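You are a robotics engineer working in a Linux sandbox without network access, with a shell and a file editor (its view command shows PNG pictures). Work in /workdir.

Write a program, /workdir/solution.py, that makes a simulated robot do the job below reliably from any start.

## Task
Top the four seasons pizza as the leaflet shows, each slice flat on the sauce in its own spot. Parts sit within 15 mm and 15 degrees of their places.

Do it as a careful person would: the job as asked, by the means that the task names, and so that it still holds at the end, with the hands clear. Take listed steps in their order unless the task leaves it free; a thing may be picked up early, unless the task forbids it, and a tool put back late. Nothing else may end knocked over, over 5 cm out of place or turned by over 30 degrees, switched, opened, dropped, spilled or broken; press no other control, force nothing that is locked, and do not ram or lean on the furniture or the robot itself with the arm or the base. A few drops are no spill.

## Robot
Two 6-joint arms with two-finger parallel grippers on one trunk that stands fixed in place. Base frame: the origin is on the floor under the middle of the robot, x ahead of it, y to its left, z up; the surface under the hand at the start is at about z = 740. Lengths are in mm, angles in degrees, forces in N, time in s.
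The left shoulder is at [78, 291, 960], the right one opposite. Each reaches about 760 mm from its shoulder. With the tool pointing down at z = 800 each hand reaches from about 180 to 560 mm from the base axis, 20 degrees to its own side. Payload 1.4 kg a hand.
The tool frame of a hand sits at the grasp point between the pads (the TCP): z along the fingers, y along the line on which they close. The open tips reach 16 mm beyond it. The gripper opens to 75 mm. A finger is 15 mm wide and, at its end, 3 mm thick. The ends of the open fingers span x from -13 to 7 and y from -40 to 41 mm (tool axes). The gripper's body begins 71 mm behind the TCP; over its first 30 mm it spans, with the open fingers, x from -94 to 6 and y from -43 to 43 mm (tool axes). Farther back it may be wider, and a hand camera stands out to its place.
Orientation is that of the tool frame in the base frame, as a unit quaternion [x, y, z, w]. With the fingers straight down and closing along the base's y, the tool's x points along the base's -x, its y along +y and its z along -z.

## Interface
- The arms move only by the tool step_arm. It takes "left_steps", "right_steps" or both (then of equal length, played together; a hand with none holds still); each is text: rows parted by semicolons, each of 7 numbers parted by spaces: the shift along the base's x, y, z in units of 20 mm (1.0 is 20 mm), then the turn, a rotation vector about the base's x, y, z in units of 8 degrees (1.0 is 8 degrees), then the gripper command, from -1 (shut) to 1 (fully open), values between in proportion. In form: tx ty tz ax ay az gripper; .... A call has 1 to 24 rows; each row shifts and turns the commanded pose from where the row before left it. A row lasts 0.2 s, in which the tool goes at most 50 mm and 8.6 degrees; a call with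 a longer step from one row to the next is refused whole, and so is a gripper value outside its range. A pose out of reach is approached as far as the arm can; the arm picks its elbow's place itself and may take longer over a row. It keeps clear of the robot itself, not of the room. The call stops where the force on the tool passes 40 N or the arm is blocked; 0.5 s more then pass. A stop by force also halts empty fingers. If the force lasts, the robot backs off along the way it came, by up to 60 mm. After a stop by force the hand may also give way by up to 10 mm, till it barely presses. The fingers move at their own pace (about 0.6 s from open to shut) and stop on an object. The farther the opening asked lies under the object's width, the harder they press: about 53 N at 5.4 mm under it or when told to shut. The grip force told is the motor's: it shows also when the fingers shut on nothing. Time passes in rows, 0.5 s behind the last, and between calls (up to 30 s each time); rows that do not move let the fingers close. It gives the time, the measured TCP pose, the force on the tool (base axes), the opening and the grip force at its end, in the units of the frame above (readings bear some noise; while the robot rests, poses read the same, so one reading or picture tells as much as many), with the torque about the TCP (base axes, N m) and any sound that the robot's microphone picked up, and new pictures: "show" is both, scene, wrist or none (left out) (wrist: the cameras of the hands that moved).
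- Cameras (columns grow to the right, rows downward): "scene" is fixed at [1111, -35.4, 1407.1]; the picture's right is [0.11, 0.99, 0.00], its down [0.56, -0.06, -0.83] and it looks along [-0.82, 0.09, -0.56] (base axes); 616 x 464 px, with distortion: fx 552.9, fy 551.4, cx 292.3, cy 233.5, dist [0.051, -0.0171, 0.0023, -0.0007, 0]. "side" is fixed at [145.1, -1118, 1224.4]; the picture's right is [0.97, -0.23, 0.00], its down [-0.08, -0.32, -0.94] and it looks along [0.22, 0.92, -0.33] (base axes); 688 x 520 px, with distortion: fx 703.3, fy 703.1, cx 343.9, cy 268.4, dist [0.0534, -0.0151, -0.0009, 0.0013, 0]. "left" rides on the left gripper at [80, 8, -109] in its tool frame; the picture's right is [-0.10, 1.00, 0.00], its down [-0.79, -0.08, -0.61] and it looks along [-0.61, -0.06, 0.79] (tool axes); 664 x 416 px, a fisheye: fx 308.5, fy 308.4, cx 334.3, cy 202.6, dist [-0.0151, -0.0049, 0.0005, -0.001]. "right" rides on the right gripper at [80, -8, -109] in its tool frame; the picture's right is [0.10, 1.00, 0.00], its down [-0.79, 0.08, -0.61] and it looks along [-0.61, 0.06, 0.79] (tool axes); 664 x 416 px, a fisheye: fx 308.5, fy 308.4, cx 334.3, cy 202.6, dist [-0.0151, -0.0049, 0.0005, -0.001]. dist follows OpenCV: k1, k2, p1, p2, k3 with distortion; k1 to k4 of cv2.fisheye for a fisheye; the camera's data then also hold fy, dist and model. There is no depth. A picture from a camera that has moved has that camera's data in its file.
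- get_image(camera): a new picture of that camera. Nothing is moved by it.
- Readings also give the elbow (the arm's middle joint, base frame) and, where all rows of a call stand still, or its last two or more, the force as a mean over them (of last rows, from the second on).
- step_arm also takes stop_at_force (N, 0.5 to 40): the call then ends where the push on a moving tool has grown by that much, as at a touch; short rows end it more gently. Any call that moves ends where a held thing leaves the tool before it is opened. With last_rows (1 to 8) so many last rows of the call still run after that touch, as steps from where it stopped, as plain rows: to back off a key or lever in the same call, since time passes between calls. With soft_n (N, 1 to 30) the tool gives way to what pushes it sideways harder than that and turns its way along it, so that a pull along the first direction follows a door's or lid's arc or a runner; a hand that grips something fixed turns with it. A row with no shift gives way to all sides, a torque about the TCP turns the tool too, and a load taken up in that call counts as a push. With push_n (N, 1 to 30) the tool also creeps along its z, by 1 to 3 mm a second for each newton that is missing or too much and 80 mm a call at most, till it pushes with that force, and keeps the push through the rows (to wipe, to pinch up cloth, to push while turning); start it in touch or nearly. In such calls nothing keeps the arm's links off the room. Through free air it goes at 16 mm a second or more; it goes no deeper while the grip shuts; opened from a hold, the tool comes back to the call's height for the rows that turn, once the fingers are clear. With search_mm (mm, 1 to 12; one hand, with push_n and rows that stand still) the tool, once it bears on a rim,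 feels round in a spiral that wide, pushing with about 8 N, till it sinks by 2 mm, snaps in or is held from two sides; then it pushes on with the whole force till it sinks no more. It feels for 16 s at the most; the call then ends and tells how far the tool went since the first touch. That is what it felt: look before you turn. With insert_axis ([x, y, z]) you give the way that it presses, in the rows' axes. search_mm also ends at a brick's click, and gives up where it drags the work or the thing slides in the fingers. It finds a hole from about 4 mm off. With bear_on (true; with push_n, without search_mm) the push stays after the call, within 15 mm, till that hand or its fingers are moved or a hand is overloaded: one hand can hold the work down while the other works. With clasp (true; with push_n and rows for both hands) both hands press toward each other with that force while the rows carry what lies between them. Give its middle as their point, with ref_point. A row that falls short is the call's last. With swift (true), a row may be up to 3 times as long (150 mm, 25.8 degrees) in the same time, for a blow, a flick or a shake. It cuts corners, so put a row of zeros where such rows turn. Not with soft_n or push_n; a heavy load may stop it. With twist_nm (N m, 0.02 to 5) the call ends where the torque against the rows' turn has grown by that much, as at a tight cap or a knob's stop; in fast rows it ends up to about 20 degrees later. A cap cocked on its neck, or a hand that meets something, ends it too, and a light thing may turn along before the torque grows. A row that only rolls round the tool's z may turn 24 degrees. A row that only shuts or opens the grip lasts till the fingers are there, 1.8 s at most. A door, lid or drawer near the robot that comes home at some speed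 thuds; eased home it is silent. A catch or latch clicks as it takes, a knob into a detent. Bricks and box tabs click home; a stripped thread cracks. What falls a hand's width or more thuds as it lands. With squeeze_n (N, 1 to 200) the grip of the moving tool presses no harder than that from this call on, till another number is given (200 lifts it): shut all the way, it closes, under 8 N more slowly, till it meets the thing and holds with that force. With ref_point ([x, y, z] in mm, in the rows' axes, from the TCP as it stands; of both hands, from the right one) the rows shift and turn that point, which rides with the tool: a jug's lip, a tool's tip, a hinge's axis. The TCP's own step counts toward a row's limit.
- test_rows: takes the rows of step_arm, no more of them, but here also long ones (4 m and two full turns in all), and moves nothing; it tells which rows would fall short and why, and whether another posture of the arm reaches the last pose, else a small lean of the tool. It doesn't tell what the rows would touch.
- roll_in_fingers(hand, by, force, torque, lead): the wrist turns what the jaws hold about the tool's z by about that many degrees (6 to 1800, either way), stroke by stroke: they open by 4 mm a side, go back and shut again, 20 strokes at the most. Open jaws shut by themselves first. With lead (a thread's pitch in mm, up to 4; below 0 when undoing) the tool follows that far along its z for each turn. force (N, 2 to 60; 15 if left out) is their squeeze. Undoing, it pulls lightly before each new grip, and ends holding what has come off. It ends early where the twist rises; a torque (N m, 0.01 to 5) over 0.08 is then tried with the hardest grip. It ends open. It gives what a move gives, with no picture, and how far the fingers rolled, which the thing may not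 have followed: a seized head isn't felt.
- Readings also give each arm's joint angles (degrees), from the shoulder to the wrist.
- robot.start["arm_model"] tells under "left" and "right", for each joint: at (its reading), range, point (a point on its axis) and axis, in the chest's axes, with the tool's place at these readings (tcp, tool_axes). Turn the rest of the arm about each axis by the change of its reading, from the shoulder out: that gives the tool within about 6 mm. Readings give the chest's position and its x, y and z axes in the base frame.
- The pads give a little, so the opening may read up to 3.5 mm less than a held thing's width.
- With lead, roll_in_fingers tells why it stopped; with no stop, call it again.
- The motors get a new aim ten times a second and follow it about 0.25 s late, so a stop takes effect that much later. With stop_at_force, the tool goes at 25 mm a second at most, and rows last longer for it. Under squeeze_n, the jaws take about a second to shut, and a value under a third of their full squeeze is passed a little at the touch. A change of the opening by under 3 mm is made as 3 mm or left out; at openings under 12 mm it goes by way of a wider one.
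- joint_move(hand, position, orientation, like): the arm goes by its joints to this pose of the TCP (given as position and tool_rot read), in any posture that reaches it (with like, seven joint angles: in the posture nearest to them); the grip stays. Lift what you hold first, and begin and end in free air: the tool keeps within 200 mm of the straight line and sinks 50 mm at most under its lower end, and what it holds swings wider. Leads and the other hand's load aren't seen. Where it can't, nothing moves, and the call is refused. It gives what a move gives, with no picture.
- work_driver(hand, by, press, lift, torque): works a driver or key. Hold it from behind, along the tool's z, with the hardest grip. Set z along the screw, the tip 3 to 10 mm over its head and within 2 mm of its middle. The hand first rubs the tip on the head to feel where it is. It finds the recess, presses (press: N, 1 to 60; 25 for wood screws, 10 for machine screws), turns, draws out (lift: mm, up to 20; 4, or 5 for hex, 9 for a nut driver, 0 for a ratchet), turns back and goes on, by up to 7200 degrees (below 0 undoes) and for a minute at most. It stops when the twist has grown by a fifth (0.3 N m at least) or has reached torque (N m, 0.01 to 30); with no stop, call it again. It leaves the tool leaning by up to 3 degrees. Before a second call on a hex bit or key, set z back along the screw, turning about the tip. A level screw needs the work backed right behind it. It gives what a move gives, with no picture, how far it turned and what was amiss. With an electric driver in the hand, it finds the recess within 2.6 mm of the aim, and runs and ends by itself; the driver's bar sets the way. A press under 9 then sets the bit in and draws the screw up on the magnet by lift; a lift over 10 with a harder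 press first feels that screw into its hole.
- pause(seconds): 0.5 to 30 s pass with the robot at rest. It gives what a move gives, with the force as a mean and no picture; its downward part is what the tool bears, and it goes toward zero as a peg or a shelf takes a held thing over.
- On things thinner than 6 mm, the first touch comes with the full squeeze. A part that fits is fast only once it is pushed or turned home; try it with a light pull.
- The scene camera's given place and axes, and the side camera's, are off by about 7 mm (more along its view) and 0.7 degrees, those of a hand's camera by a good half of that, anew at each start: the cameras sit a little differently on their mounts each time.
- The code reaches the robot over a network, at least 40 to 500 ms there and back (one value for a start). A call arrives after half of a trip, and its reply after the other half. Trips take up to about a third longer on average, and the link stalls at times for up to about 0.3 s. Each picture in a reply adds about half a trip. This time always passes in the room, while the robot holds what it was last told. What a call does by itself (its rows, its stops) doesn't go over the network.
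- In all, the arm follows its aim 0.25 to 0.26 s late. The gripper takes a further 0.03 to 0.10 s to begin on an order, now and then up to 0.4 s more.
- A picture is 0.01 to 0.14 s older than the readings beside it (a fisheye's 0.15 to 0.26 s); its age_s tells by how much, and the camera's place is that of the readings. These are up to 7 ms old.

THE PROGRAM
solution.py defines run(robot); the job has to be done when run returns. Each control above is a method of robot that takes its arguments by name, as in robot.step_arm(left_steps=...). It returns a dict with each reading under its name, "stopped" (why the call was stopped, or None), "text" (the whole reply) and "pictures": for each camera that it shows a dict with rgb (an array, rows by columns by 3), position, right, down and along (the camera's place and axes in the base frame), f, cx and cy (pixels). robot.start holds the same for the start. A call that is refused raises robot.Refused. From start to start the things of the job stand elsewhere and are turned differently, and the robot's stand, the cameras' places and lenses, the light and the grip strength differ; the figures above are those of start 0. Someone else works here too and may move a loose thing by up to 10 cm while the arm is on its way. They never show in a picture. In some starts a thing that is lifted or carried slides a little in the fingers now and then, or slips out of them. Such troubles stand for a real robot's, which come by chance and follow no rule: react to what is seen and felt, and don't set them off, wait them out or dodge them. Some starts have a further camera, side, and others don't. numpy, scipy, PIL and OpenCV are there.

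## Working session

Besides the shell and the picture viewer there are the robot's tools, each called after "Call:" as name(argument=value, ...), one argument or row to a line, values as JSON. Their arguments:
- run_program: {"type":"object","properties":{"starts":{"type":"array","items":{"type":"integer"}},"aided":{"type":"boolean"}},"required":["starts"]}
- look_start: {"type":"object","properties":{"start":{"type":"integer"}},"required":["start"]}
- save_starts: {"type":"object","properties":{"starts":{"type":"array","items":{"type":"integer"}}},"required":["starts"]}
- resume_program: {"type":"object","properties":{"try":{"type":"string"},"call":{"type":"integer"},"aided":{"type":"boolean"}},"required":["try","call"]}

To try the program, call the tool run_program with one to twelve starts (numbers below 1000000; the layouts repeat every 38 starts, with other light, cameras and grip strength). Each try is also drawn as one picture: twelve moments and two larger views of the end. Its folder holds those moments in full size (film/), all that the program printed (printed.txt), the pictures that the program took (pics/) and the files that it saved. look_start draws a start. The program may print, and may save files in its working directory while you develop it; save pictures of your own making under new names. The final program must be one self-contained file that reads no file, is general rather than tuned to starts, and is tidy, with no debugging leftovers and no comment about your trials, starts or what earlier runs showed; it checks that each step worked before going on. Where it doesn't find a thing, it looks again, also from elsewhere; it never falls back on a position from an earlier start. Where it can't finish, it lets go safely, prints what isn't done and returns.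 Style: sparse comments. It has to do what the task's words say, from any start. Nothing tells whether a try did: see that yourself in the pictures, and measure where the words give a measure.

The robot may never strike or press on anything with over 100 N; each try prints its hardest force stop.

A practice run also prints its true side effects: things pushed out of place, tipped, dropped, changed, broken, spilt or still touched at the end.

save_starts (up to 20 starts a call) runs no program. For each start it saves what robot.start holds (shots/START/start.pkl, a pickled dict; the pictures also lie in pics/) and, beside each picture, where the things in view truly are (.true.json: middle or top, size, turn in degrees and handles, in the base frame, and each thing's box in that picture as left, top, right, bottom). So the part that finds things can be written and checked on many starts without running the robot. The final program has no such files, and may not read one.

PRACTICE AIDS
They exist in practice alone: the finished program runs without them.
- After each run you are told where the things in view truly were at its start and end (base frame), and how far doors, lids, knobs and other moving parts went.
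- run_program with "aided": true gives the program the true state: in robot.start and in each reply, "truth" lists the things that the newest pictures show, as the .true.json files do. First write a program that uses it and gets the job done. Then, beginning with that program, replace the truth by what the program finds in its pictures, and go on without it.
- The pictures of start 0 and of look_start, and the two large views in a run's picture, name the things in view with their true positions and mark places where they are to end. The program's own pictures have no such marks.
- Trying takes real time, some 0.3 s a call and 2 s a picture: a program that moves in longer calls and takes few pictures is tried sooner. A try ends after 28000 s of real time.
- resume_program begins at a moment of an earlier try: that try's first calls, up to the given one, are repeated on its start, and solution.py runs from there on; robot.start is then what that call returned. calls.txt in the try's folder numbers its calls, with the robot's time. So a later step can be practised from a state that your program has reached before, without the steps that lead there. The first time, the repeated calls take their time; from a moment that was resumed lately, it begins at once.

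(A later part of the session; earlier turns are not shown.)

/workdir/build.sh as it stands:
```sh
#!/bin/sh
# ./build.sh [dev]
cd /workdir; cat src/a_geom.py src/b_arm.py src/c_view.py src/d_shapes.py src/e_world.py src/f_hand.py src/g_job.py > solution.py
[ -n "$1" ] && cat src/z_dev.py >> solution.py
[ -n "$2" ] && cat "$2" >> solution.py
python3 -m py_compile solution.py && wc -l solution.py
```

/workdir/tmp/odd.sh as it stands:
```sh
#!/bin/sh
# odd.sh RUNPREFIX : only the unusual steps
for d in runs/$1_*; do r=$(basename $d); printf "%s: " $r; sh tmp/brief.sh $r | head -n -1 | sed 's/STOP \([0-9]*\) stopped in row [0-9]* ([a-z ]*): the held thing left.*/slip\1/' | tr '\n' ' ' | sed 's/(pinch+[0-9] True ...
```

Call:
run_program(
  starts=[330377,338884,70843,292414,153891,237447],
  aided=true,
)

```text
start 330377: the program ran to its end; ended at 564 s after 341 calls; force stops 0; side effects: none; picture: runs/033_start330377/film.png
truly, at the start (base frame, mm): pizza base middle [433.0, -93.0, 761.0], turned -93.0 degrees; mozzarella slice middle [486.0, -305.0, 750.0], turned -88.0 degrees; tomato slice middle [385.0, 255.0, 749.0], turned 122.0 degrees; tomato slice middle [216.0, 369.0, 745.0], turned -131.0 degrees; tomato slice middle [486.0, 295.0, 749.0], turned -106.0 degrees; mushroom slice middle [314.0, 189.0, 749.0], turned -88.0 degrees; mushroom slice middle [394.0, 191.0, 749.0], turned -88.0 degrees; mushroom slice middle [474.0, 193.0, 749.0], turned -88.0 degrees; courgette slice middle [308.0, -391.0, 749.0], turned -88.0 degrees; courgette slice middle [388.0, -388.0, 749.0], turned -88.0 degrees; courgette slice middle [468.0, -386.0, 749.0], turned -88.0 degrees; olive ring middle [266.0, -312.0, 749.0], turned -88.0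 degrees; olive ring middle [316.0, -311.0, 749.0], turned -88.0 degrees; olive ring middle [366.0, -309.0, 749.0], turned -88.0 degrees; olive ring middle [416.0, -307.0, 749.0], turned -88.0 degrees; steel topping tray middle [393.0, 231.0, 745.0], turned -88.0 degrees
truly, at the end (base frame, mm): pizza base middle [402.0, -51.0, 761.0], turned -89.0 degrees; mozzarella slice middle [401.0, -52.0, 766.0], turned -48.0 degrees; tomato slice middle [432.0, -17.0, 766.0], turned 32.0 degrees; tomato slice middle [437.0, 26.0, 766.0], turned 89.0 degrees; tomato slice middle [476.0, -14.0, 766.0], turned -147.0 degrees; mushroom slice middle [479.0, -86.0, 765.0], turned -88.0 degrees; mushroom slice middle [433.0, -80.0, 765.0], turned -89.0 degrees; mushroom slice middle [438.0, -124.0, 765.0], turned -89.0 degrees; courgette slice middle [325.0, -89.0, 766.0], turned -28.0 degrees; courgette slice middle [364.0, -128.0, 766.0], turned -18.0 degrees; courgette slice middle [367.0, -86.0, 766.0], turned -38.0 degrees; olive ring middle [322.0, -22.0, 765.0], turned 50.0 degrees; olive ring middle [340.0, 7.0, 765.0], turned -38.0 degrees; olive ring middle [365.0, -17.0, 765.0], turned 40.0 degrees; olive ring middle [368.0, 26.0, 765.0], turned -38.0 degrees; thumb nut middle [326.0, 514.0, 748.0], turned 180.0 degrees
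The pizza is topped.
OK 1 3 1 1 4/0 1/0 3/1 2 3 3 1 1 2 2 yaw -89 calls 342 pics 58 real 1527

start 338884: the program ran to its end; ended at 555 s after 370 calls; force stops 0; side effects: none; picture: runs/033_start338884/film.png
truly, at the start (base frame, mm): pizza base middle [367.0, 39.0, 761.0], turned -46.0 degrees; mozzarella slice middle [512.0, -207.0, 750.0], turned -84.0 degrees; tomato slice middle [356.0, 400.0, 749.0], turned 167.0 degrees; tomato slice middle [470.0, 380.0, 749.0], turned 60.0 degrees; tomato slice middle [225.0, 417.0, 745.0], turned -84.0 degrees; mushroom slice middle [308.0, 306.0, 749.0], turned -96.0 degrees; mushroom slice middle [387.0, 297.0, 749.0], turned -96.0 degrees; mushroom slice middle [467.0, 288.0, 749.0], turned -96.0 degrees; courgette slice middle [342.0, -306.0, 749.0], turned -84.0 degrees; courgette slice middle [422.0, -298.0, 749.0], turned -84.0 degrees; courgette slice middle [501.0, -289.0, 749.0], turned -84.0 degrees; olive ring middle [294.0, -231.0, 749.0], turned -84.0 degrees; olive ring middle [343.0, -226.0, 749.0], turned -84.0 degrees; olive ring middle [393.0, -220.0, 749.0], turned -84.0 degrees; olive ring middle [443.0, -215.0, 749.0], turned -84.0 degrees; round pizza board middle [433.0, 51.0, 746.0], turned -102.0 degrees
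truly, at the end (base frame, mm): pizza base middle [432.0, 52.0, 761.0], turned -87.0 degrees; mozzarella slice middle [431.0, 52.0, 766.0], turned -54.0 degrees; tomato slice middle [464.0, 129.0, 765.0], turned -3.0 degrees; tomato slice middle [462.0, 86.0, 765.0], turned 29.0 degrees; tomato slice middle [503.0, 92.0, 765.0], turned 11.0 degrees; mushroom slice middle [510.0, 19.0, 765.0], turned -87.0 degrees; mushroom slice middle [472.0, -21.0, 765.0], turned -88.0 degrees; mushroom slice middle [465.0, 23.0, 765.0], turned -88.0 degrees; courgette slice middle [359.0, 11.0, 765.0], turned -4.0 degrees; courgette slice middle [398.0, 17.0, 765.0], turned -24.0 degrees; courgette slice middle [399.0, -26.0, 765.0], turned 46.0 degrees; olive ring middle [369.0, 109.0, 765.0], turned -69.0 degrees; olive ring middle [397.0, 129.0, 765.0], turned -127.0 degrees; olive ring middle [395.0, 85.0, 765.0], turned -44.0 degrees; olive ring middle [353.0, 80.0, 765.0], turned 32.0 degrees; steel topping tray middle [392.0, 337.0, 745.0], turned -96.0 degrees
The pizza is topped.
OK 1 2 1 2 3/-1 1/-1 3/0 2 1 1 0 1 1 1 yaw -87 calls 371 pics 59 real 1510

start 70843: the program ran to its end; ended at 661 s after 335 calls; force stops 0; side effects: none; picture: runs/033_start70843/film.png
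truly, at the start (base frame, mm): pizza base middle [583.0, -45.0, 761.0], turned -52.0 degrees; mozzarella slice middle [661.0, -221.0, 750.0], turned -94.0 degrees; tomato slice middle [365.0, 372.0, 745.0], turned -1.0 degrees; tomato slice middle [365.0, 457.0, 745.0], turned -165.0 degrees; tomato slice middle [710.0, 398.0, 745.0], turned -139.0 degrees; mushroom slice middle [450.0, 301.0, 749.0], turned -90.0 degrees; mushroom slice middle [530.0, 301.0, 749.0], turned -90.0 degrees; mushroom slice middle [610.0, 301.0, 749.0], turned -90.0 degrees; courgette slice middle [476.0, -288.0, 749.0], turned -94.0 degrees; courgette slice middle [556.0, -294.0, 749.0], turned -94.0 degrees; courgette slice middle [635.0, -299.0, 749.0], turned -94.0 degrees; olive ring middle [441.0, -206.0, 749.0], turned -94.0 degrees; olive ring middle [491.0, -209.0, 749.0], turned -94.0 degrees; olive ring middle [541.0, -213.0, 749.0], turned -94.0 degrees; olive ring middle [591.0, -216.0, 749.0], turned -94.0 degrees; bread tray middle [480.0, -585.0, 755.0], turned -90.0 degrees
truly, at the end (base frame, mm): pizza base middle [609.0, 28.0, 761.0], turned -92.0 degrees; mozzarella slice middle [608.0, 26.0, 766.0], turned -64.0 degrees; tomato slice middle [641.0, 60.0, 766.0], turned -2.0 degrees; tomato slice middle [646.0, 102.0, 766.0], turned -155.0 degrees; tomato slice middle [685.0, 60.0, 766.0], turned -140.0 degrees; mushroom slice middle [681.0, -11.0, 765.0], turned -92.0 degrees; mushroom slice middle [640.0, -44.0, 765.0], turned -91.0 degrees; mushroom slice middle [639.0, -1.0, 765.0], turned -89.0 degrees; courgette slice middle [572.0, -46.0, 766.0], turned -44.0 degrees; courgette slice middle [534.0, -7.0, 766.0], turned -55.0 degrees; courgette slice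 middle [576.0, -5.0, 766.0], turned -55.0 degrees; olive ring middle [583.0, 106.0, 765.0], turned -64.0 degrees; olive ring middle [579.0, 62.0, 765.0], turned -65.0 degrees; olive ring middle [535.0, 62.0, 765.0], turned -127.0 degrees; olive ring middle [555.0, 88.0, 765.0], turned -65.0 degrees; steel topping tray middle [530.0, 341.0, 745.0], turned -90.0 degrees
The pizza is topped.
OK 2 3 2 2 6/3 4/1 0/0 2 2 2 4 3 4 3 yaw -92 calls 336 pics 53 real 1757

start 292414: the program ran to its end; ended at 681 s after 355 calls; force stops 0; side effects: none; picture: runs/033_start292414/film.png
truly, at the start (base frame, mm): pizza base middle [523.0, 180.0, 763.0], turned 24.0 degrees; mozzarella slice middle [613.0, -182.0, 750.0], turned -77.0 degrees; tomato slice middle [305.0, 342.0, 745.0], turned -29.0 degrees; tomato slice middle [452.0, 468.0, 745.0], turned -12.0 degrees; tomato slice middle [321.0, 444.0, 745.0], turned -153.0 degrees; mushroom slice middle [405.0, 298.0, 749.0], turned -91.0 degrees; mushroom slice middle [485.0, 297.0, 750.0], turned -91.0 degrees; mushroom slice middle [565.0, 296.0, 750.0], turned -91.0 degrees; courgette slice middle [456.0, -300.0, 749.0], turned -77.0 degrees; courgette slice middle [534.0, -282.0, 749.0], turned -77.0 degrees; courgette slice middle [611.0, -264.0, 749.0], turned -77.0 degrees; olive ring middle [399.0, -231.0, 749.0], turned -77.0 degrees; olive ring middle [447.0, -220.0, 749.0], turned -77.0 degrees; olive ring middle [496.0, -209.0, 749.0], turned -77.0 degrees; olive ring middle [545.0, -197.0, 749.0], turned -77.0 degrees; steel topping tray middle [486.0, 337.0, 745.0], turned -91.0 degrees
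truly, at the end (base frame, mm): pizza base middle [501.0, 44.0, 761.0], turned -89.0 degrees; mozzarella slice middle [500.0, 44.0, 766.0], turned -47.0 degrees; tomato slice middle [533.0, 76.0, 765.0], turned -39.0 degrees; tomato slice middle [536.0, 120.0, 765.0], turned -2.0 degrees; tomato slice middle [575.0, 79.0, 765.0], turned -174.0 degrees; mushroom slice middle [575.0, 8.0, 765.0], turned -88.0 degrees; mushroom slice middle [536.0, -30.0, 765.0], turned -87.0 degrees; mushroom slice middle [533.0, 16.0, 765.0], turned -88.0 degrees; courgette slice middle [426.0, 4.0, 765.0], turned -37.0 degrees; courgette slice middle [468.0, 10.0, 765.0], turned -37.0 degrees; courgette slice middle [465.0, -34.0, 765.0], turned -27.0 degrees; olive ring middle [424.0, 74.0, 765.0], turned -37.0 degrees; olive ring middle [442.0, 104.0, 765.0], turned -37.0 degrees; olive ring middle [470.0, 122.0, 765.0], turned -37.0 degrees; olive ring middle [469.0, 78.0, 765.0], turned -47.0 degrees; steel topping tray middle [486.0, 337.0, 745.0], turned -91.0 degrees
The pizza is topped.
OK 1 2 0 3 5/1 1/2 1/1 0 2 2 4 2 2 1 yaw -89 calls 356 pics 56 real 1876

start 153891: the program ran to its end; ended at 592 s after 381 calls; force stops 0; side effects: none; picture: runs/033_start153891/film.png
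truly, at the start (base frame, mm): pizza base middle [491.0, 88.0, 763.0], turned 121.0 degrees; mozzarella slice middle [553.0, -265.0, 750.0], turned -79.0 degrees; tomato slice middle [649.0, 334.0, 745.0], turned 24.0 degrees; tomato slice middle [429.0, 369.0, 745.0], turned -173.0 degrees; tomato slice middle [523.0, 371.0, 745.0], turned -129.0 degrees; mushroom slice middle [399.0, 201.0, 749.0], turned -90.0 degrees; mushroom slice middle [480.0, 201.0, 749.0], turned -90.0 degrees; mushroom slice middle [560.0, 201.0, 750.0], turned -91.0 degrees; courgette slice middle [392.0, -378.0, 749.0], turned -79.0 degrees; courgette slice middle [471.0, -362.0, 749.0], turned -79.0 degrees; courgette slice middle [549.0, -347.0, 749.0], turned -79.0 degrees; olive ring middle [337.0, -307.0, 749.0], turned -79.0 degrees; olive ring middle [386.0, -297.0, 749.0], turned -79.0 degrees; olive ring middle [436.0, -288.0, 749.0], turned -79.0 degrees; olive ring middle [485.0, -278.0, 749.0], turned -79.0 degrees; thumb nut middle [426.0, 514.0, 748.0], turned -180.0 degrees
truly, at the end (base frame, mm): pizza base middle [491.0, -43.0, 761.0], turned -93.0 degrees; mozzarella slice middle [489.0, -43.0, 766.0], turned -59.0 degrees; tomato slice middle [523.0, -13.0, 765.0], turned 24.0 degrees; tomato slice middle [568.0, -9.0, 765.0], turned 127.0 degrees; tomato slice middle [531.0, 30.0, 765.0], turned 61.0 degrees; mushroom slice middle [567.0, -85.0, 765.0], turned -92.0 degrees; mushroom slice middle [523.0, -76.0, 765.0], turned -95.0 degrees; mushroom slice middle [522.0, -121.0, 765.0], turned -90.0 degrees; courgette slice middle [413.0, -76.0, 765.0], turned -39.0 degrees; courgette slice middle [450.0, -116.0, 765.0], turned -19.0 degrees; courgette slice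 middle [455.0, -76.0, 765.0], turned -39.0 degrees; olive ring middle [434.0, 18.0, 765.0], turned -38.0 degrees; olive ring middle [464.0, 36.0, 765.0], turned -37.0 degrees; olive ring middle [457.0, -7.0, 765.0], turned -39.0 degrees; olive ring middle [414.0, -8.0, 765.0], turned -123.0 degrees; thumb nut middle [426.0, 514.0, 748.0], turned -180.0 degrees
The pizza is topped.
OK 2 4 0 1 3/-2 1/3 5/1 1 1 1 1 1 2 1 yaw -93 calls 382 pics 58 real 1624

start 237447: the program ran to its end; ended at 664 s after 416 calls; force stops 0; side effects: none; picture: runs/033_start237447/film.png
truly, at the start (base frame, mm): pizza base middle [452.0, -4.0, 761.0], turned 8.0 degrees; mozzarella slice middle [569.0, -230.0, 750.0], turned -91.0 degrees; tomato slice middle [259.0, 383.0, 745.0], turned -155.0 degrees; tomato slice middle [421.0, 457.0, 745.0], turned -120.0 degrees; tomato slice middle [369.0, 379.0, 749.0], turned -43.0 degrees; mushroom slice middle [368.0, 304.0, 749.0], turned -90.0 degrees; mushroom slice middle [448.0, 304.0, 749.0], turned -90.0 degrees; mushroom slice middle [528.0, 304.0, 749.0], turned -90.0 degrees; courgette slice middle [387.0, -306.0, 749.0], turned -91.0 degrees; courgette slice middle [467.0, -307.0, 749.0], turned -91.0 degrees; courgette slice middle [547.0, -309.0, 749.0], turned -91.0 degrees; olive ring middle [349.0, -225.0, 749.0], turned -91.0 degrees; olive ring middle [399.0, -226.0, 749.0], turned -91.0 degrees; olive ring middle [449.0, -227.0, 749.0], turned -91.0 degrees; olive ring middle [499.0, -228.0, 749.0], turned -91.0 degrees; bread tray middle [380.0, -585.0, 755.0], turned -90.0 degrees
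truly, at the end (base frame, mm): pizza base middle [480.0, 47.0, 761.0], turned -87.0 degrees; mozzarella slice middle [479.0, 48.0, 766.0], turned -61.0 degrees; tomato slice middle [555.0, 87.0, 766.0], turned 156.0 degrees; tomato slice middle [512.0, 125.0, 766.0], turned -160.0 degrees; tomato slice middle [511.0, 81.0, 766.0], turned -53.0 degrees; mushroom slice middle [556.0, 15.0, 765.0], turned -85.0 degrees; mushroom slice middle [517.0, -26.0, 765.0], turned -87.0 degrees; mushroom slice middle [513.0, 18.0, 765.0], turned -87.0 degrees; courgette slice middle [406.0, 8.0, 766.0], turned -51.0 degrees; courgette slice middle [446.0, -31.0, 766.0], turned -41.0 degrees; courgette slice middle [448.0, 12.0, 766.0], turned -51.0 degrees; olive ring middle [419.0, 103.0, 765.0], turned -53.0 degrees; olive ring middle [446.0, 124.0, 765.0], turned -130.0 degrees; olive ring middle [443.0, 80.0, 765.0], turned -62.0 degrees; olive ring middle [402.0, 73.0, 765.0], turned -63.0 degrees; steel topping tray middle [448.0, 344.0, 745.0], turned -90.0 degrees
The pizza is topped.
OK 1 2 1 2 3/0 2/0 1/2 0 2 2 0 2 1 2 yaw -87 calls 417 pics 61 real 1818
```

View /workdir/runs/033_start153891/film.png

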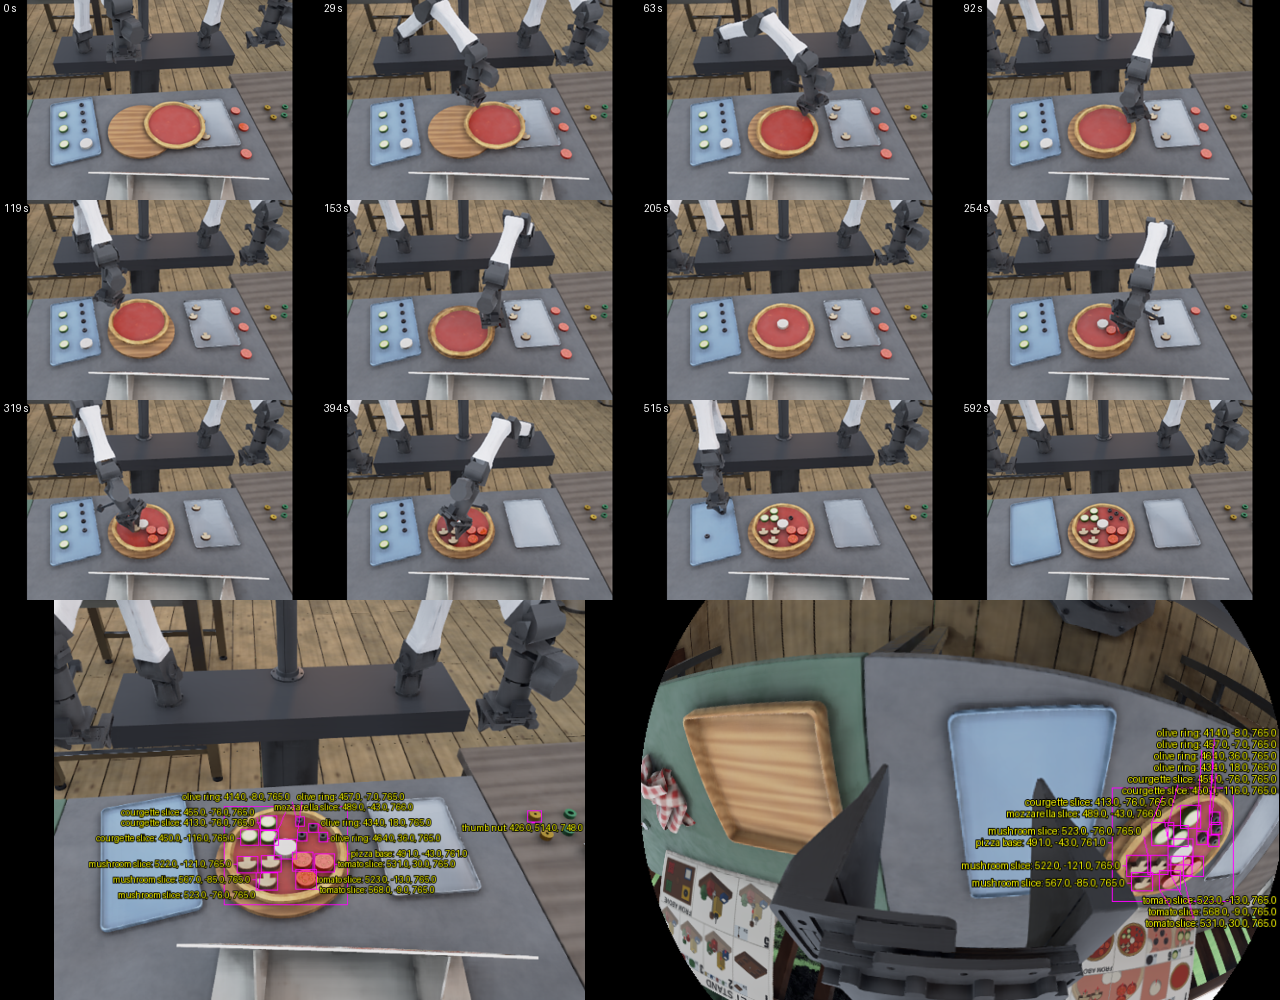

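```bash
cd /workdir && cp -r src src_033 && sh tmp/odd.sh 033 | cut -c1-400 | head -30; cat src/a_geom.py | head -30; cat src/e_world.py
```

```text
033_start153891: find_base+7 find_board+4 s ! slip36 s s s s . . . . . . . . . . . . . . 
033_start237447: find_base+7 find_board+4 s ! slip35 s ! slip49 s s s . . . . ! slip190 . . . . . . (pinch+21 True w18.4 F1.2) . (pinch+13 True w16.6 F1.3) . . . 
033_start292414: find_base+7 find_board+4 ! slip21 s s s s . . . . . . . . . . . . . . 
033_start330377: search+10 find_base+14 find_board+4 ! slip25 s s . . . . . . . . . . (pinch+13 True w16.4 F1.8) . . . . 
033_start338884: find_base+7 find_board+4 s s search+13 . . . tom@115:L+18 ! REACH 137 [('left hand out of reach, approached as far as the arm can', 'row 9 (row 9: joint 4 at its end (1 is at the shoulder); short by 1.0 mm and 4.0 deg pl+17 | . . . . . . . . . . 
033_start70843: find_base+7 find_board+4 s . . . . . . . . . . . . . . push+8 find_base+3 
"""Tops the four seasons pizza as the leaflet shows.  Lengths in mm, base frame."""
import contextlib
import functools
import itertools

import cv2
import numpy as np
from scipy.linalg import block_diag
from scipy.optimize import lsq_linear
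from scipy.spatial.transform import Rotation

UP = np.array([0.0, 0.0, 1.0])


def polar(radius, degrees):
    a = np.radians(degrees)
    return np.stack([radius * np.cos(a), radius * np.sin(a)], axis=-1)


def bearing(v):
    return np.degrees(np.arctan2(v[..., 1], v[..., 0]))


def wrap(degrees):
    return (degrees + 180.0) % 360.0 - 180.0


def turned(points, degrees):
    c, s = polar(1.0, degrees)
    return np.asarray(points) @ np.array([[c, s], [-s, c]])


class Thing:
    def __init__(self, shape, pose):
        self.shape, self.pose = shape, pose
        self.sightings, self.misses, self.failed_yaws = [], 0, []

    def seen_in(self, view):
        return bool(self.sightings) and self.sightings[-1][0] is view

    @property
    def xy(self):
        return self.pose[0][:2]

    @property
    def yaw(self):
        return bearing(self.pose[1][:, 0])

    @property
    def floor(self):
        return self.pose[0][2] - self.shape.height

    def distance(self, xy):
        return self.shape.distance(turned(xy - self.xy, -self.yaw))

    def hull(self):
        rim = self.shape.footprint
        return placed(self.pose, np.vstack([lifted(rim, self.shape.rise), lifted(rim, -self.shape.height)]))

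    def room_to_rims(self, xy, view, middle):
        """How far points are from straight edges near the thing, such as a tray's rim."""
        blind = view.free.copy()
        cv2.fillConvexPoly(blind, cv2.convexHull(view.project(self.hull() - self.pose[0] + middle)
                                                 .round().astype(np.int32)), 0)
        angles, offsets = np.arange(0, 360, 3), np.arange(self.shape.radius - 3, self.shape.radius + 25)
        grid = (polar(offsets, angles[:, None])[:, :, None]
                + polar(np.arange(-45, 46, 3), angles[:, None] + 90)[:, None])
        ray = middle - view.pose[0]
        foot = middle - ray / ray[2] * (middle[2] - self.pose[0][2])
        pixels = view.project(lifted(foot[:2] + grid, self.floor + 5))
        light, seen = tints(view.sample(pixels))[2], view.sample(pixels, cv2.erode(blind, np.ones((7, 7)))) > 0
        seen = seen[:, 2:] & seen[:, :-2]
        steps = np.clip(light[:, 2:] - light[:, :-2], -0.2, 0.2) * seen
        rows, columns = np.nonzero(abs(steps.sum(-1)) > 0.075 * np.maximum(seen.sum(-1), 20))
        return np.min(offsets[columns + 1] - (xy - self.xy) @ polar(1, angles[rows]).T, axis=-1, initial=30)


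class World:
    """One Kalman filter over both arms' errors and the poses of all things on the table."""

    def __init__(self):
        self.errors = np.tile(Arm.ERROR_MEAN, 2)
        self.doubt = np.diag(np.tile(Arm.ERROR_SPREAD, 2) ** 2)
        self.things, self.laid, self.last_yaw = [], [], None

    def all_of(self, shape):
        return [thing for thing in self.things if thing.shape is shape]

    @property
    def base(self):
        return next(iter(self.all_of(BASE)), None)

    def slices(self):
        return [thing for thing in self.things if not isinstance(thing.shape, Wide)]

    def toppings(self):
        """The slices that lie on the base."""
        return [thing for thing in self.slices()
                if self.base and norm(thing.xy - self.base.xy) < BASE.radius and thing.floor > BOARD_TOP]

    def room(self, xy, z, without=None):
        """How far points at height z are from the things that reach above them."""
        tall = [thing for thing in self.things if thing is not without and thing.pose[0][2] + thing.shape.rise > z]
        return np.min([np.full(xy.shape[:-1], 30.0)] + [thing.distance(xy) for thing in tall], axis=0)

    def slots(self, thing):
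        return len(self.errors) + 6 * self.things.index(thing) + np.arange(6)

    def add(self, thing, spread, carrier=None):
        grown = np.eye(len(self.doubt) + 6, len(self.doubt))
        if carrier:
            grown[-6:, self.slots(carrier)] = carry(thing.pose[0] - carrier.pose[0])
        self.doubt = grown @ self.doubt @ grown.T
        self.things.append(thing)
        self.loosen(thing, spread)

    def lay(self, shape, pose):
        self.add(Thing(shape, pose), [2.5, 2.5, 0.5, 0.7, 0.7, 4], self.base)

    def forget(self, thing):
        slots = self.slots(thing)
        self.doubt = np.delete(np.delete(self.doubt, slots, 0), slots, 1)
        self.things.remove(thing)

    def forget_base(self):
        """Drops the base, keeping in mind how the toppings lie on it."""
        if self.base:
            self.laid = [(thing.shape, joined(inverted(self.base.pose), thing.pose)) for thing in self.toppings()]
            self.last_yaw = self.base.yaw
            for thing in self.toppings() + [self.base]:
                self.forget(thing)

    def laid_on(self, pose):
        return [Thing(shape, joined(pose, offset)) for shape, offset in self.laid]

    def refit(self, view, fit):
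        """Toppings hide the waves of the crust, so they and its last turn tell how the base lies."""
        def pose(turn):
            return moved(fit.pose, np.r_[0, 0, 0, (self.last_yaw + turn - bearing(fit.pose[1][:, 0])) * UP])

        def likeness(turn):
            traces = [thing.shape.stands_out(view, thing.pose) for thing in self.laid_on(pose(turn))]
            return np.clip(traces, 0, 0.4).sum() - min(abs(turn), 25) / 40

        best = pose(max(range(-180, 180, 4), key=likeness))
        with view.without(thing.hull() for thing in self.laid_on(best)):
            return BASE.measure(view, best)

    def restore_toppings(self):
        if self.base:
            for thing in self.slices():
                if norm(thing.xy - self.base.xy) < BASE.radius + 10:
                    self.forget(thing)
            for thing in self.laid_on(self.base.pose):
                self.lay(thing.shape, thing.pose)

    def loosen(self, thing, spread):
        self.doubt[self.slots(thing), self.slots(thing)] += np.square(spread)

    def drift(self, hand, degrees):
        """What is left of an arm's error belongs to its posture, and fades as that changes."""
        kept, slots = 0.98 * np.exp(-degrees / 25), hand.slots[-6:]
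        self.errors[slots] *= kept
        self.doubt[slots] *= kept
        self.doubt[:, slots] *= kept
        self.doubt[slots, slots] += (1 - kept ** 2) * Arm.ERROR_SPREAD[-6:] ** 2

    def sensitivity(self, hand, thing):
        """How the thing's pose, as the camera sees it, changes with the filter's state."""
        H = np.zeros((6, len(self.doubt)))
        H[:, self.slots(thing)] = np.eye(6)
        H[:, hand.slots] = -carry(thing.pose[0] - hand.view.pose[0]) @ hand.camera_slopes
        return H

    def absorb(self, hand, thing, fit):
        """Takes in a sighting, unless it is too far from what was expected."""
        values, axes = np.linalg.eigh(fit.information)
        axes, values = axes.T[values > 2e-3], values[values > 2e-3]
        miss = axes @ step_between(thing.pose, fit.pose) - axes @ fit.pull / values
        noise = np.diag(1 / values) + axes @ thing.shape.bias(hand.view, fit.pose) @ axes.T
        H = axes @ self.sensitivity(hand, thing)
        S = H @ self.doubt @ H.T + noise
        if miss @ np.linalg.solve(S, miss) > 22:
            return False
        gain = np.linalg.solve(S, H @ self.doubt).T
        self.doubt -= gain @ S @ gain.T
        step = gain @ miss
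        self.errors += step[:len(self.errors)]
        for other in self.things:
            other.pose = moved(other.pose, step[self.slots(other)])
        thing.sightings, thing.misses = thing.sightings[-2:] + [(hand.view, fit.pose)], 0
        hand.view.pose = joined(hand.pose(), hand.mount)
        return True

    def levels(self, shape, xy):
        """The heights at which a face may lie there, the likeliest first, with their spread and tilt."""
        if shape is BASE:
            return [(SAUCE + 0.3, 0.8, 0.7), (SAUCE, 5, 4)]
        if shape is BOARD:
            return [(BOARD_TOP, 0.5, 0.2)]
        top, base = shape.height, self.base
        if base and norm(xy - base.xy) < BASE.face:
            return [(SAUCE - SINK + top, 0.6, 0.7), (SAUCE + top + 6, 4, 12)]
        flat = (TABLE + 2 + top, 2.5, 0.7) if shape is TOMATO else (TRAY + top, 1.0, 0.7)
        return [flat, (BOARD_TOP + top, 8, 12)]

    def admit(self, hand, thing, fit):
        ray = fit.pose[0] - hand.view.pose[0]
        near = norm(ray) < 260 or thing.shape is BASE
        for z, spread, tilt in self.levels(thing.shape, fit.pose[0][:2])[:1 + near]:
            thing.pose = (hand.view.pose[0] + ray * (z - hand.view.pose[0][2]) / ray[2],
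                          spin(UP * np.radians(bearing(fit.pose[1][:, 0]))))
            self.add(thing, [30, 30, spread, tilt, tilt, 30])
            if self.absorb(hand, thing, fit) and thing.floor > TABLE - 4:
                return True
            self.forget(thing)
        return False

    def doubt_about(self, hand, thing):
        H = self.sensitivity(hand, thing)[:3]
        return np.sqrt(np.trace(H @ self.doubt @ H.T))

    def sighting(self, hand, thing):
        """How much of a thing is in this picture, and its fit there if one is found."""
        view, shape = hand.view, thing.shape
        outline = placed(thing.pose, shape.outline(eye_of(view, thing.pose))[0])
        sight = view.shows(view.project(outline)).mean()
        if sight < shape.least_sight or norm(thing.pose[0] - view.pose[0]) > shape.sight_range:
            return 0, None
        doubt = self.doubt_about(hand, thing)
        fit = shape.measure(view, thing.pose) if doubt < 6 else None
        if not fit and (doubt < 10 or isinstance(shape, Wide)):  # else a slice may be mistaken for its neighbour
            span = 12 + 3 * doubt if isinstance(shape, Wide) else 24
            fit = next(shape.search(view, thing.xy, thing.pose[0][2], span, 2), None)
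            fit = fit and (shape.measure(view, (fit.pose[0], thing.pose[1])) or fit)
        if fit and thing is not min(self.all_of(shape), key=lambda other: aside(view, fit.pose, other.pose)):
            return sight, None
        return sight, fit

    def track_base(self, hand):
        base = self.base
        with hand.view.without(thing.hull() for thing in self.toppings()):
            sight, fit = self.sighting(hand, base)
            overhead = sight > 0.3 and norm(hand.view.pose[0][:2] - base.xy) < 190
            if fit and self.absorb(hand, base, fit) or not overhead:
                return
            if fit and norm(fit.pose[0] - base.pose[0]) < 6:
                for thing in self.toppings() + [base]:
                    self.loosen(thing, [3, 3, 0.3, 0.3, 0.3, 2])
                if self.absorb(hand, base, fit) or fit.sight < 0.6:
                    return
            base.misses += 1
            if fit or base.misses > 1 or not BASE.looks_right(hand.view, base.pose):
                self.forget_base()

    def track(self, hand, thing):
        """Follows a slice. Only a clear, close look may tell that it has gone or lies otherwise."""
        sight, fit = self.sighting(hand, thing)
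        ray = hand.view.pose[0] - thing.pose[0]
        distance = norm(ray)
        if fit and self.absorb(hand, thing, fit) or sight < 0.8 or distance > min(320, 2 * ray[2]):
            return
        if not fit:
            trace = thing.shape.stands_out(hand.view, thing.pose)
            thing.misses += distance < 230 and not (trace > 0.1 and thing in self.toppings())
            if trace < 0.04 and self.doubt_about(hand, thing) < 5 or thing.misses > bool(thing.sightings):
                self.forget(thing)
        elif distance < 230:
            self.loosen(thing, [6, 6, 0, 0, 0, 10])
            if not self.absorb(hand, thing, fit):
                self.forget(thing)
                self.admit(hand, thing, fit)

    def printed(self, view, shape, pose):
        """A slice that lies on sauce away from the pizza is one of the leaflet's pictures."""
        away = all(norm(pose[0][:2] - thing.xy) > 165 for thing in self.all_of(BASE) + self.all_of(BOARD))
        return not isinstance(shape, Wide) and away and tints(shape.colour(view, pose, shape.beyond))[0] > 0.24

    def discover(self, hand, shape, count):
        """Looks over the whole picture for things of a kind, till `count` of them are known."""
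        view, base = hand.view, self.base
        ahead = view.pose[0][:2] + 160 * unit(view.pose[1][:2, 2])
        areas = [(ahead, TRAY + shape.height, 380)]
        if shape is BASE:
            areas = [(ahead, SAUCE, 300)]
        elif shape is BOARD:
            areas = [(base.xy, BOARD_TOP, 170)]
        elif base:
            areas.append((base.xy, SAUCE + shape.height, BASE.radius))
        for middle, z, span in areas:
            if len(self.all_of(shape)) >= count:
                return
            fits = shape.search(view, middle, z, span, count + 6)
            if shape is BASE and self.laid:
                fits = filter(None, (self.refit(view, fit) for fit in fits))
            for fit in fits:
                place = fit.pose[0]
                taken = any(aside(view, fit.pose, thing.pose) < 1.2 * shape.face + 2 * self.doubt_about(hand, thing)
                            for thing in self.all_of(shape))
                on_table = (WORK_AREA[0] < place[:2]).all() and (place[:2] < WORK_AREA[1]).all()
                plain = (fit.sight > shape.least_sight + 0.2 and fit.support > shape.least_support + 0.15
                         and norm(place - view.pose[0]) < shape.sight_range and not self.printed(view, shape, fit.pose))
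                if on_table and plain and not taken and len(self.all_of(shape)) < count:
                    self.admit(hand, Thing(shape, fit.pose), fit)

    def observe(self, hand):
        for thing in self.things:
            self.loosen(thing, [0.1, 0.1, 0.03, 0.02, 0.02, 0.05])
        view = hand.view
        if self.base:
            self.track_base(hand)
        if not self.base and hand.reading[0][2] > SAUCE + 65:  # from closer, too little of it shows
            self.discover(hand, BASE, 1)
            self.restore_toppings()
        for thing in sorted(self.slices(), key=lambda thing: norm(thing.pose[0] - view.pose[0])):
            self.track(hand, thing)
        if not self.base:
            return
        for shape, places in LEAFLET:
            self.discover(hand, shape, len(places) - (hand.held is not None and hand.held.shape is shape))
        with view.without([self.base.hull()]):
            for board in self.all_of(BOARD):
                fit = self.sighting(hand, board)[1]
                if fit and not self.absorb(hand, board, fit) and fit.sight > board.shape.least_sight + 0.2:
                    self.forget(board)
            self.discover(hand, BOARD, 1)
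```

```bash
cd /workdir && ls tmp/*.png | head -80
```

```text
tmp/a.png
tmp/b.png
tmp/leaf_raw.png
```

View /workdir/tmp/leaf_raw.png

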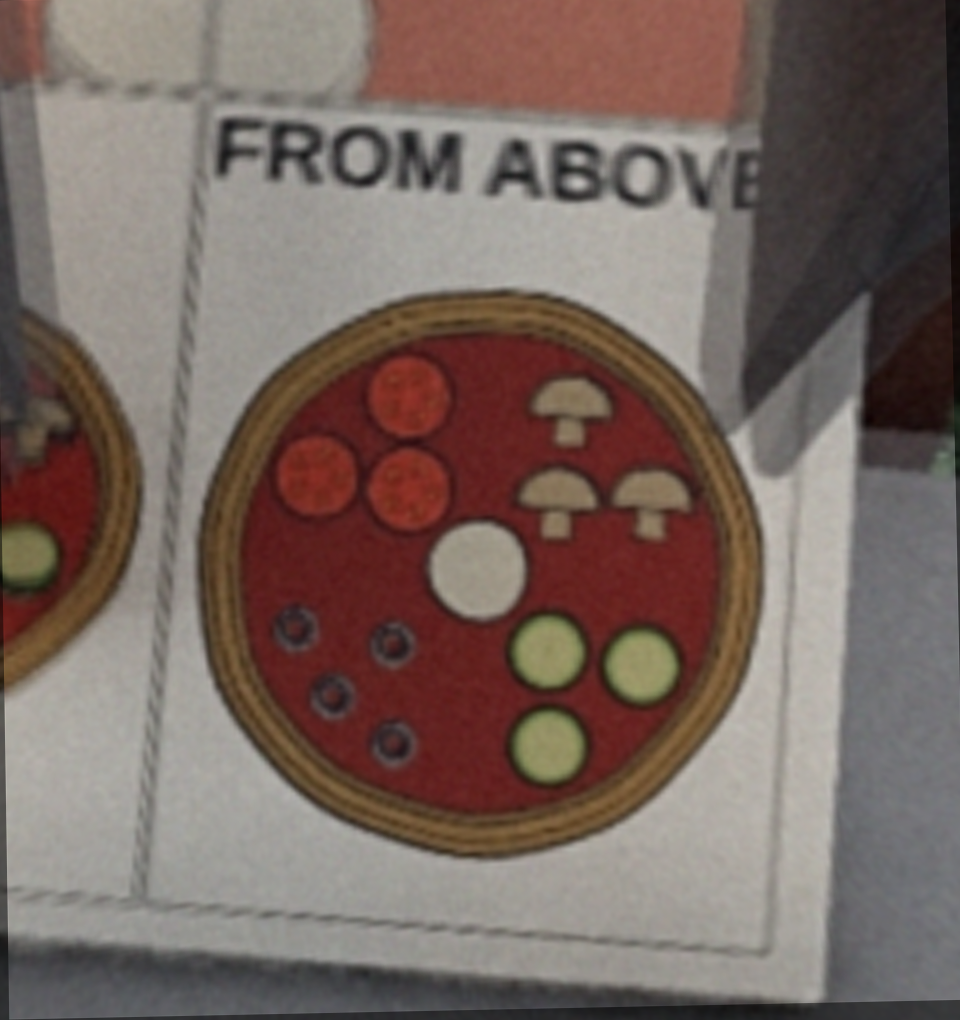

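View /workdir/start0/pics/000_side.png

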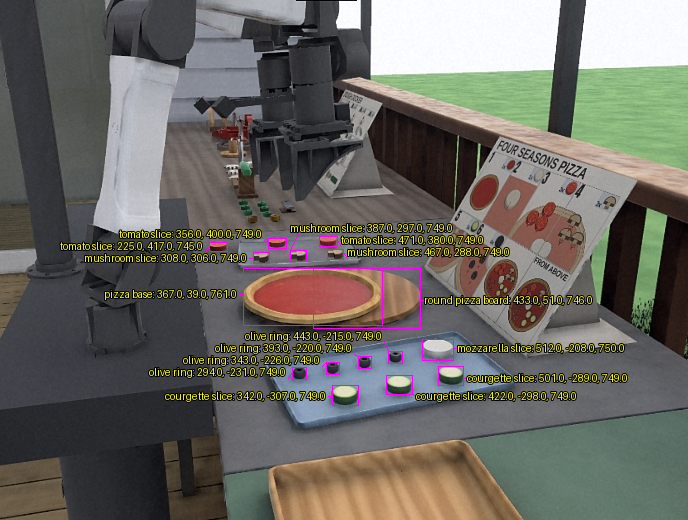

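```bash
cd /workdir && ./build.sh && awk 'length>120' solution.py | wc -l; grep -n "truth\|pickle\|open(\|debug\|start0\|trial" solution.py; python3 -m pyflakes solution.py 2>&1 | head; ls runs/033_start153891; grep -n "#" solution.py | cut -c1-170
```

```text
1786 solution.py
0
462:            trial = moved(pose, np.r_[0, 0, 0, turn * UP])
463:            points, tangents = self.outline(eye_of(view, trial))
464:            inner, outer = (view.project(placed(trial, points + side * np.cross(tangents, UP)) + shifts[:, None])
468:            choices.append((score.max(), (trial[0] + shifts[score.argmax()], trial[1])))
1217:    def open(self, opening):
1520:        hand.open(38)
1532:        hand.open(32)
1660:        hand.open(grip.width + 9)
1670:        hand.open(grip.width + 9)
1704:        hand.open(hand.width + 6.5)
python3.13: No module named pyflakes
calls.txt
film
film.png
log0.pkl
log1.pkl
log2.pkl
pics
printed.txt
solution.py
times.pkl
trace.txt
95:    # Mean and spread of: joint zeros, sag, backlash, tool shift and turn, base shift and turn,
96:    # and what is left over in the present posture.
102:    WEIGHTS = np.repeat([1, 3.5], 3)  # of a millimetre and a degree
174:# A finger's corners in tool axes, y counted outward from its pad.
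179:# The camera's middle and the edges of the gripper's body, and the room they need from the trunk.
360:SINK = 1.0  # of a slice into the sauce
361:CLEAR = 792.0  # fingertips at this height carry a slice over the crust and the toppings
362:LOOSE = (8, 8, 8, 5, 5, 15)  # how far a fit may stray from its guess: shift and turn
364:TRUNK_EDGE = np.array([150.0, 840.0])  # x and z
572:    PROFILE = np.array([[7.7, 0], [9.1, -2.5], [9.1, -8.9], [7.2, -11]])  # radius and z
736:# The leaflet's steps in their order, with the places it shows: distance and bearing from the
737:# middle of the base, 0 degrees being up in the leaflet and straight ahead of the robot.
743:LEAFLET_UP = 90.0  # in the frame of the base's waves
945:        if not fit and (doubt < 10 or isinstance(shape, Wide)):  # else a slice may be mistaken for its neighbour
1025:        if not self.base and hand.reading[0][2] > SAUCE + 65:  # from closer, too little of it shows
1243:            if self.squeeze >= 0.55 and reached > width + 1.2 and not raised:  # the tips rub on the tray
1288:        self.settle()  # a picture is older than the pose that comes with it
1314:            ray = unit(fit.pose[0] - view.pose[0])  # along it, the slice's size tells too little
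1324:# Pitches to pick and to place at. Next to the trunk only an upright hand has room.
1326:MARGINS = [(9, 0), (6, 10), (4, 30), (2, 70)]  # to the joints' limits, and the cost of each
1327:# Rounds of stances from which a hand sees its side of the table: x, outward y, z and pitch.
1389:        self.slippery = []  # bearings on the base at which the crust slipped
1524:        stances = stances + np.r_[base.pose[0] - before - 6 * UP, 0, 0]  # bearing lightly on the sauce
1591:        aim = spot.xy + 0.03 * (self.seat() - self.world.base.xy)  # toppings lag when the base is pushed
```

```bash
cd /workdir && python3 - <<'E'
import random
random.seed(20261229)
used=set()
out=[]
L=list(range(38)); random.shuffle(L)
for l in L:
    out.append(random.randrange(3000,26000)*38+l)
print([(n,n%38) for n in out])
E
```

```text
[(544581, 3), (843511, 25), (736438, 36), (943265, 29), (800930, 4), (918926, 10), (854772, 0), (484527, 27), (297224, 26), (581841, 23), (615532, 8), (383540, 6), (443492, 32), (233223, 17), (917682, 20), (430004, 34), (284720, 24), (967223, 9), (382597, 13), (851841, 33), (263444, 28), (117229, 37), (319653, 35), (742121, 19), (769996, 2), (679081, 21), (776219, 31), (288324, 18), (935641, 5), (539501, 15), (551396, 16), (278503, 1), (810167, 7), (184502, 12), (486050, 30), (278019, 11), (425698, 22), (721330, 14)]
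```

```bash
cd /workdir && sed -n 452,472p solution.py && sed -i 's/\btrial\b/tried/g' src/d_shapes.py && ./build.sh; cp solution.py tmp/final_034.py; md5sum solution.py
```

```text
        score = np.zeros(seen.shape, np.float32)
        score[i, j] = (contrast[1:6].mean(0) - 0.5 * mottle[i, j]) * (known.sum(0) > 5)
        return points[peaks(score, 0.04)]

    def align(self, view, pose, span=10):
        """The shift and turn of a rough pose that give the most contrast along the outline."""
        falling = self.falling(view, pose)
        shifts = lifted(square(span, 2).reshape(-1, 2), 0)
        choices = []
        for turn in self.turns:
            trial = moved(pose, np.r_[0, 0, 0, turn * UP])
            points, tangents = self.outline(eye_of(view, trial))
            inner, outer = (view.project(placed(trial, points + side * np.cross(tangents, UP)) + shifts[:, None])
                            for side in (-2, 2))
            drop = np.clip(falling(view.sample(inner)) - falling(view.sample(outer)), -40, 40)
            score = (drop * view.shows(inner) * view.shows(outer)).sum(1)
            choices.append((score.max(), (trial[0] + shifts[score.argmax()], trial[1])))
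        return max(choices, key=lambda choice: choice[0])[1]

    def measure(self, view, guess, spread=LOOSE, reaches=(7, 4, 3, 2)):
        """The fit from a close guess, or None if the picture doesn't bear it out."""
1786 solution.py
379b13825cdea190d0a47e21d7dbd09e  solution.py
```

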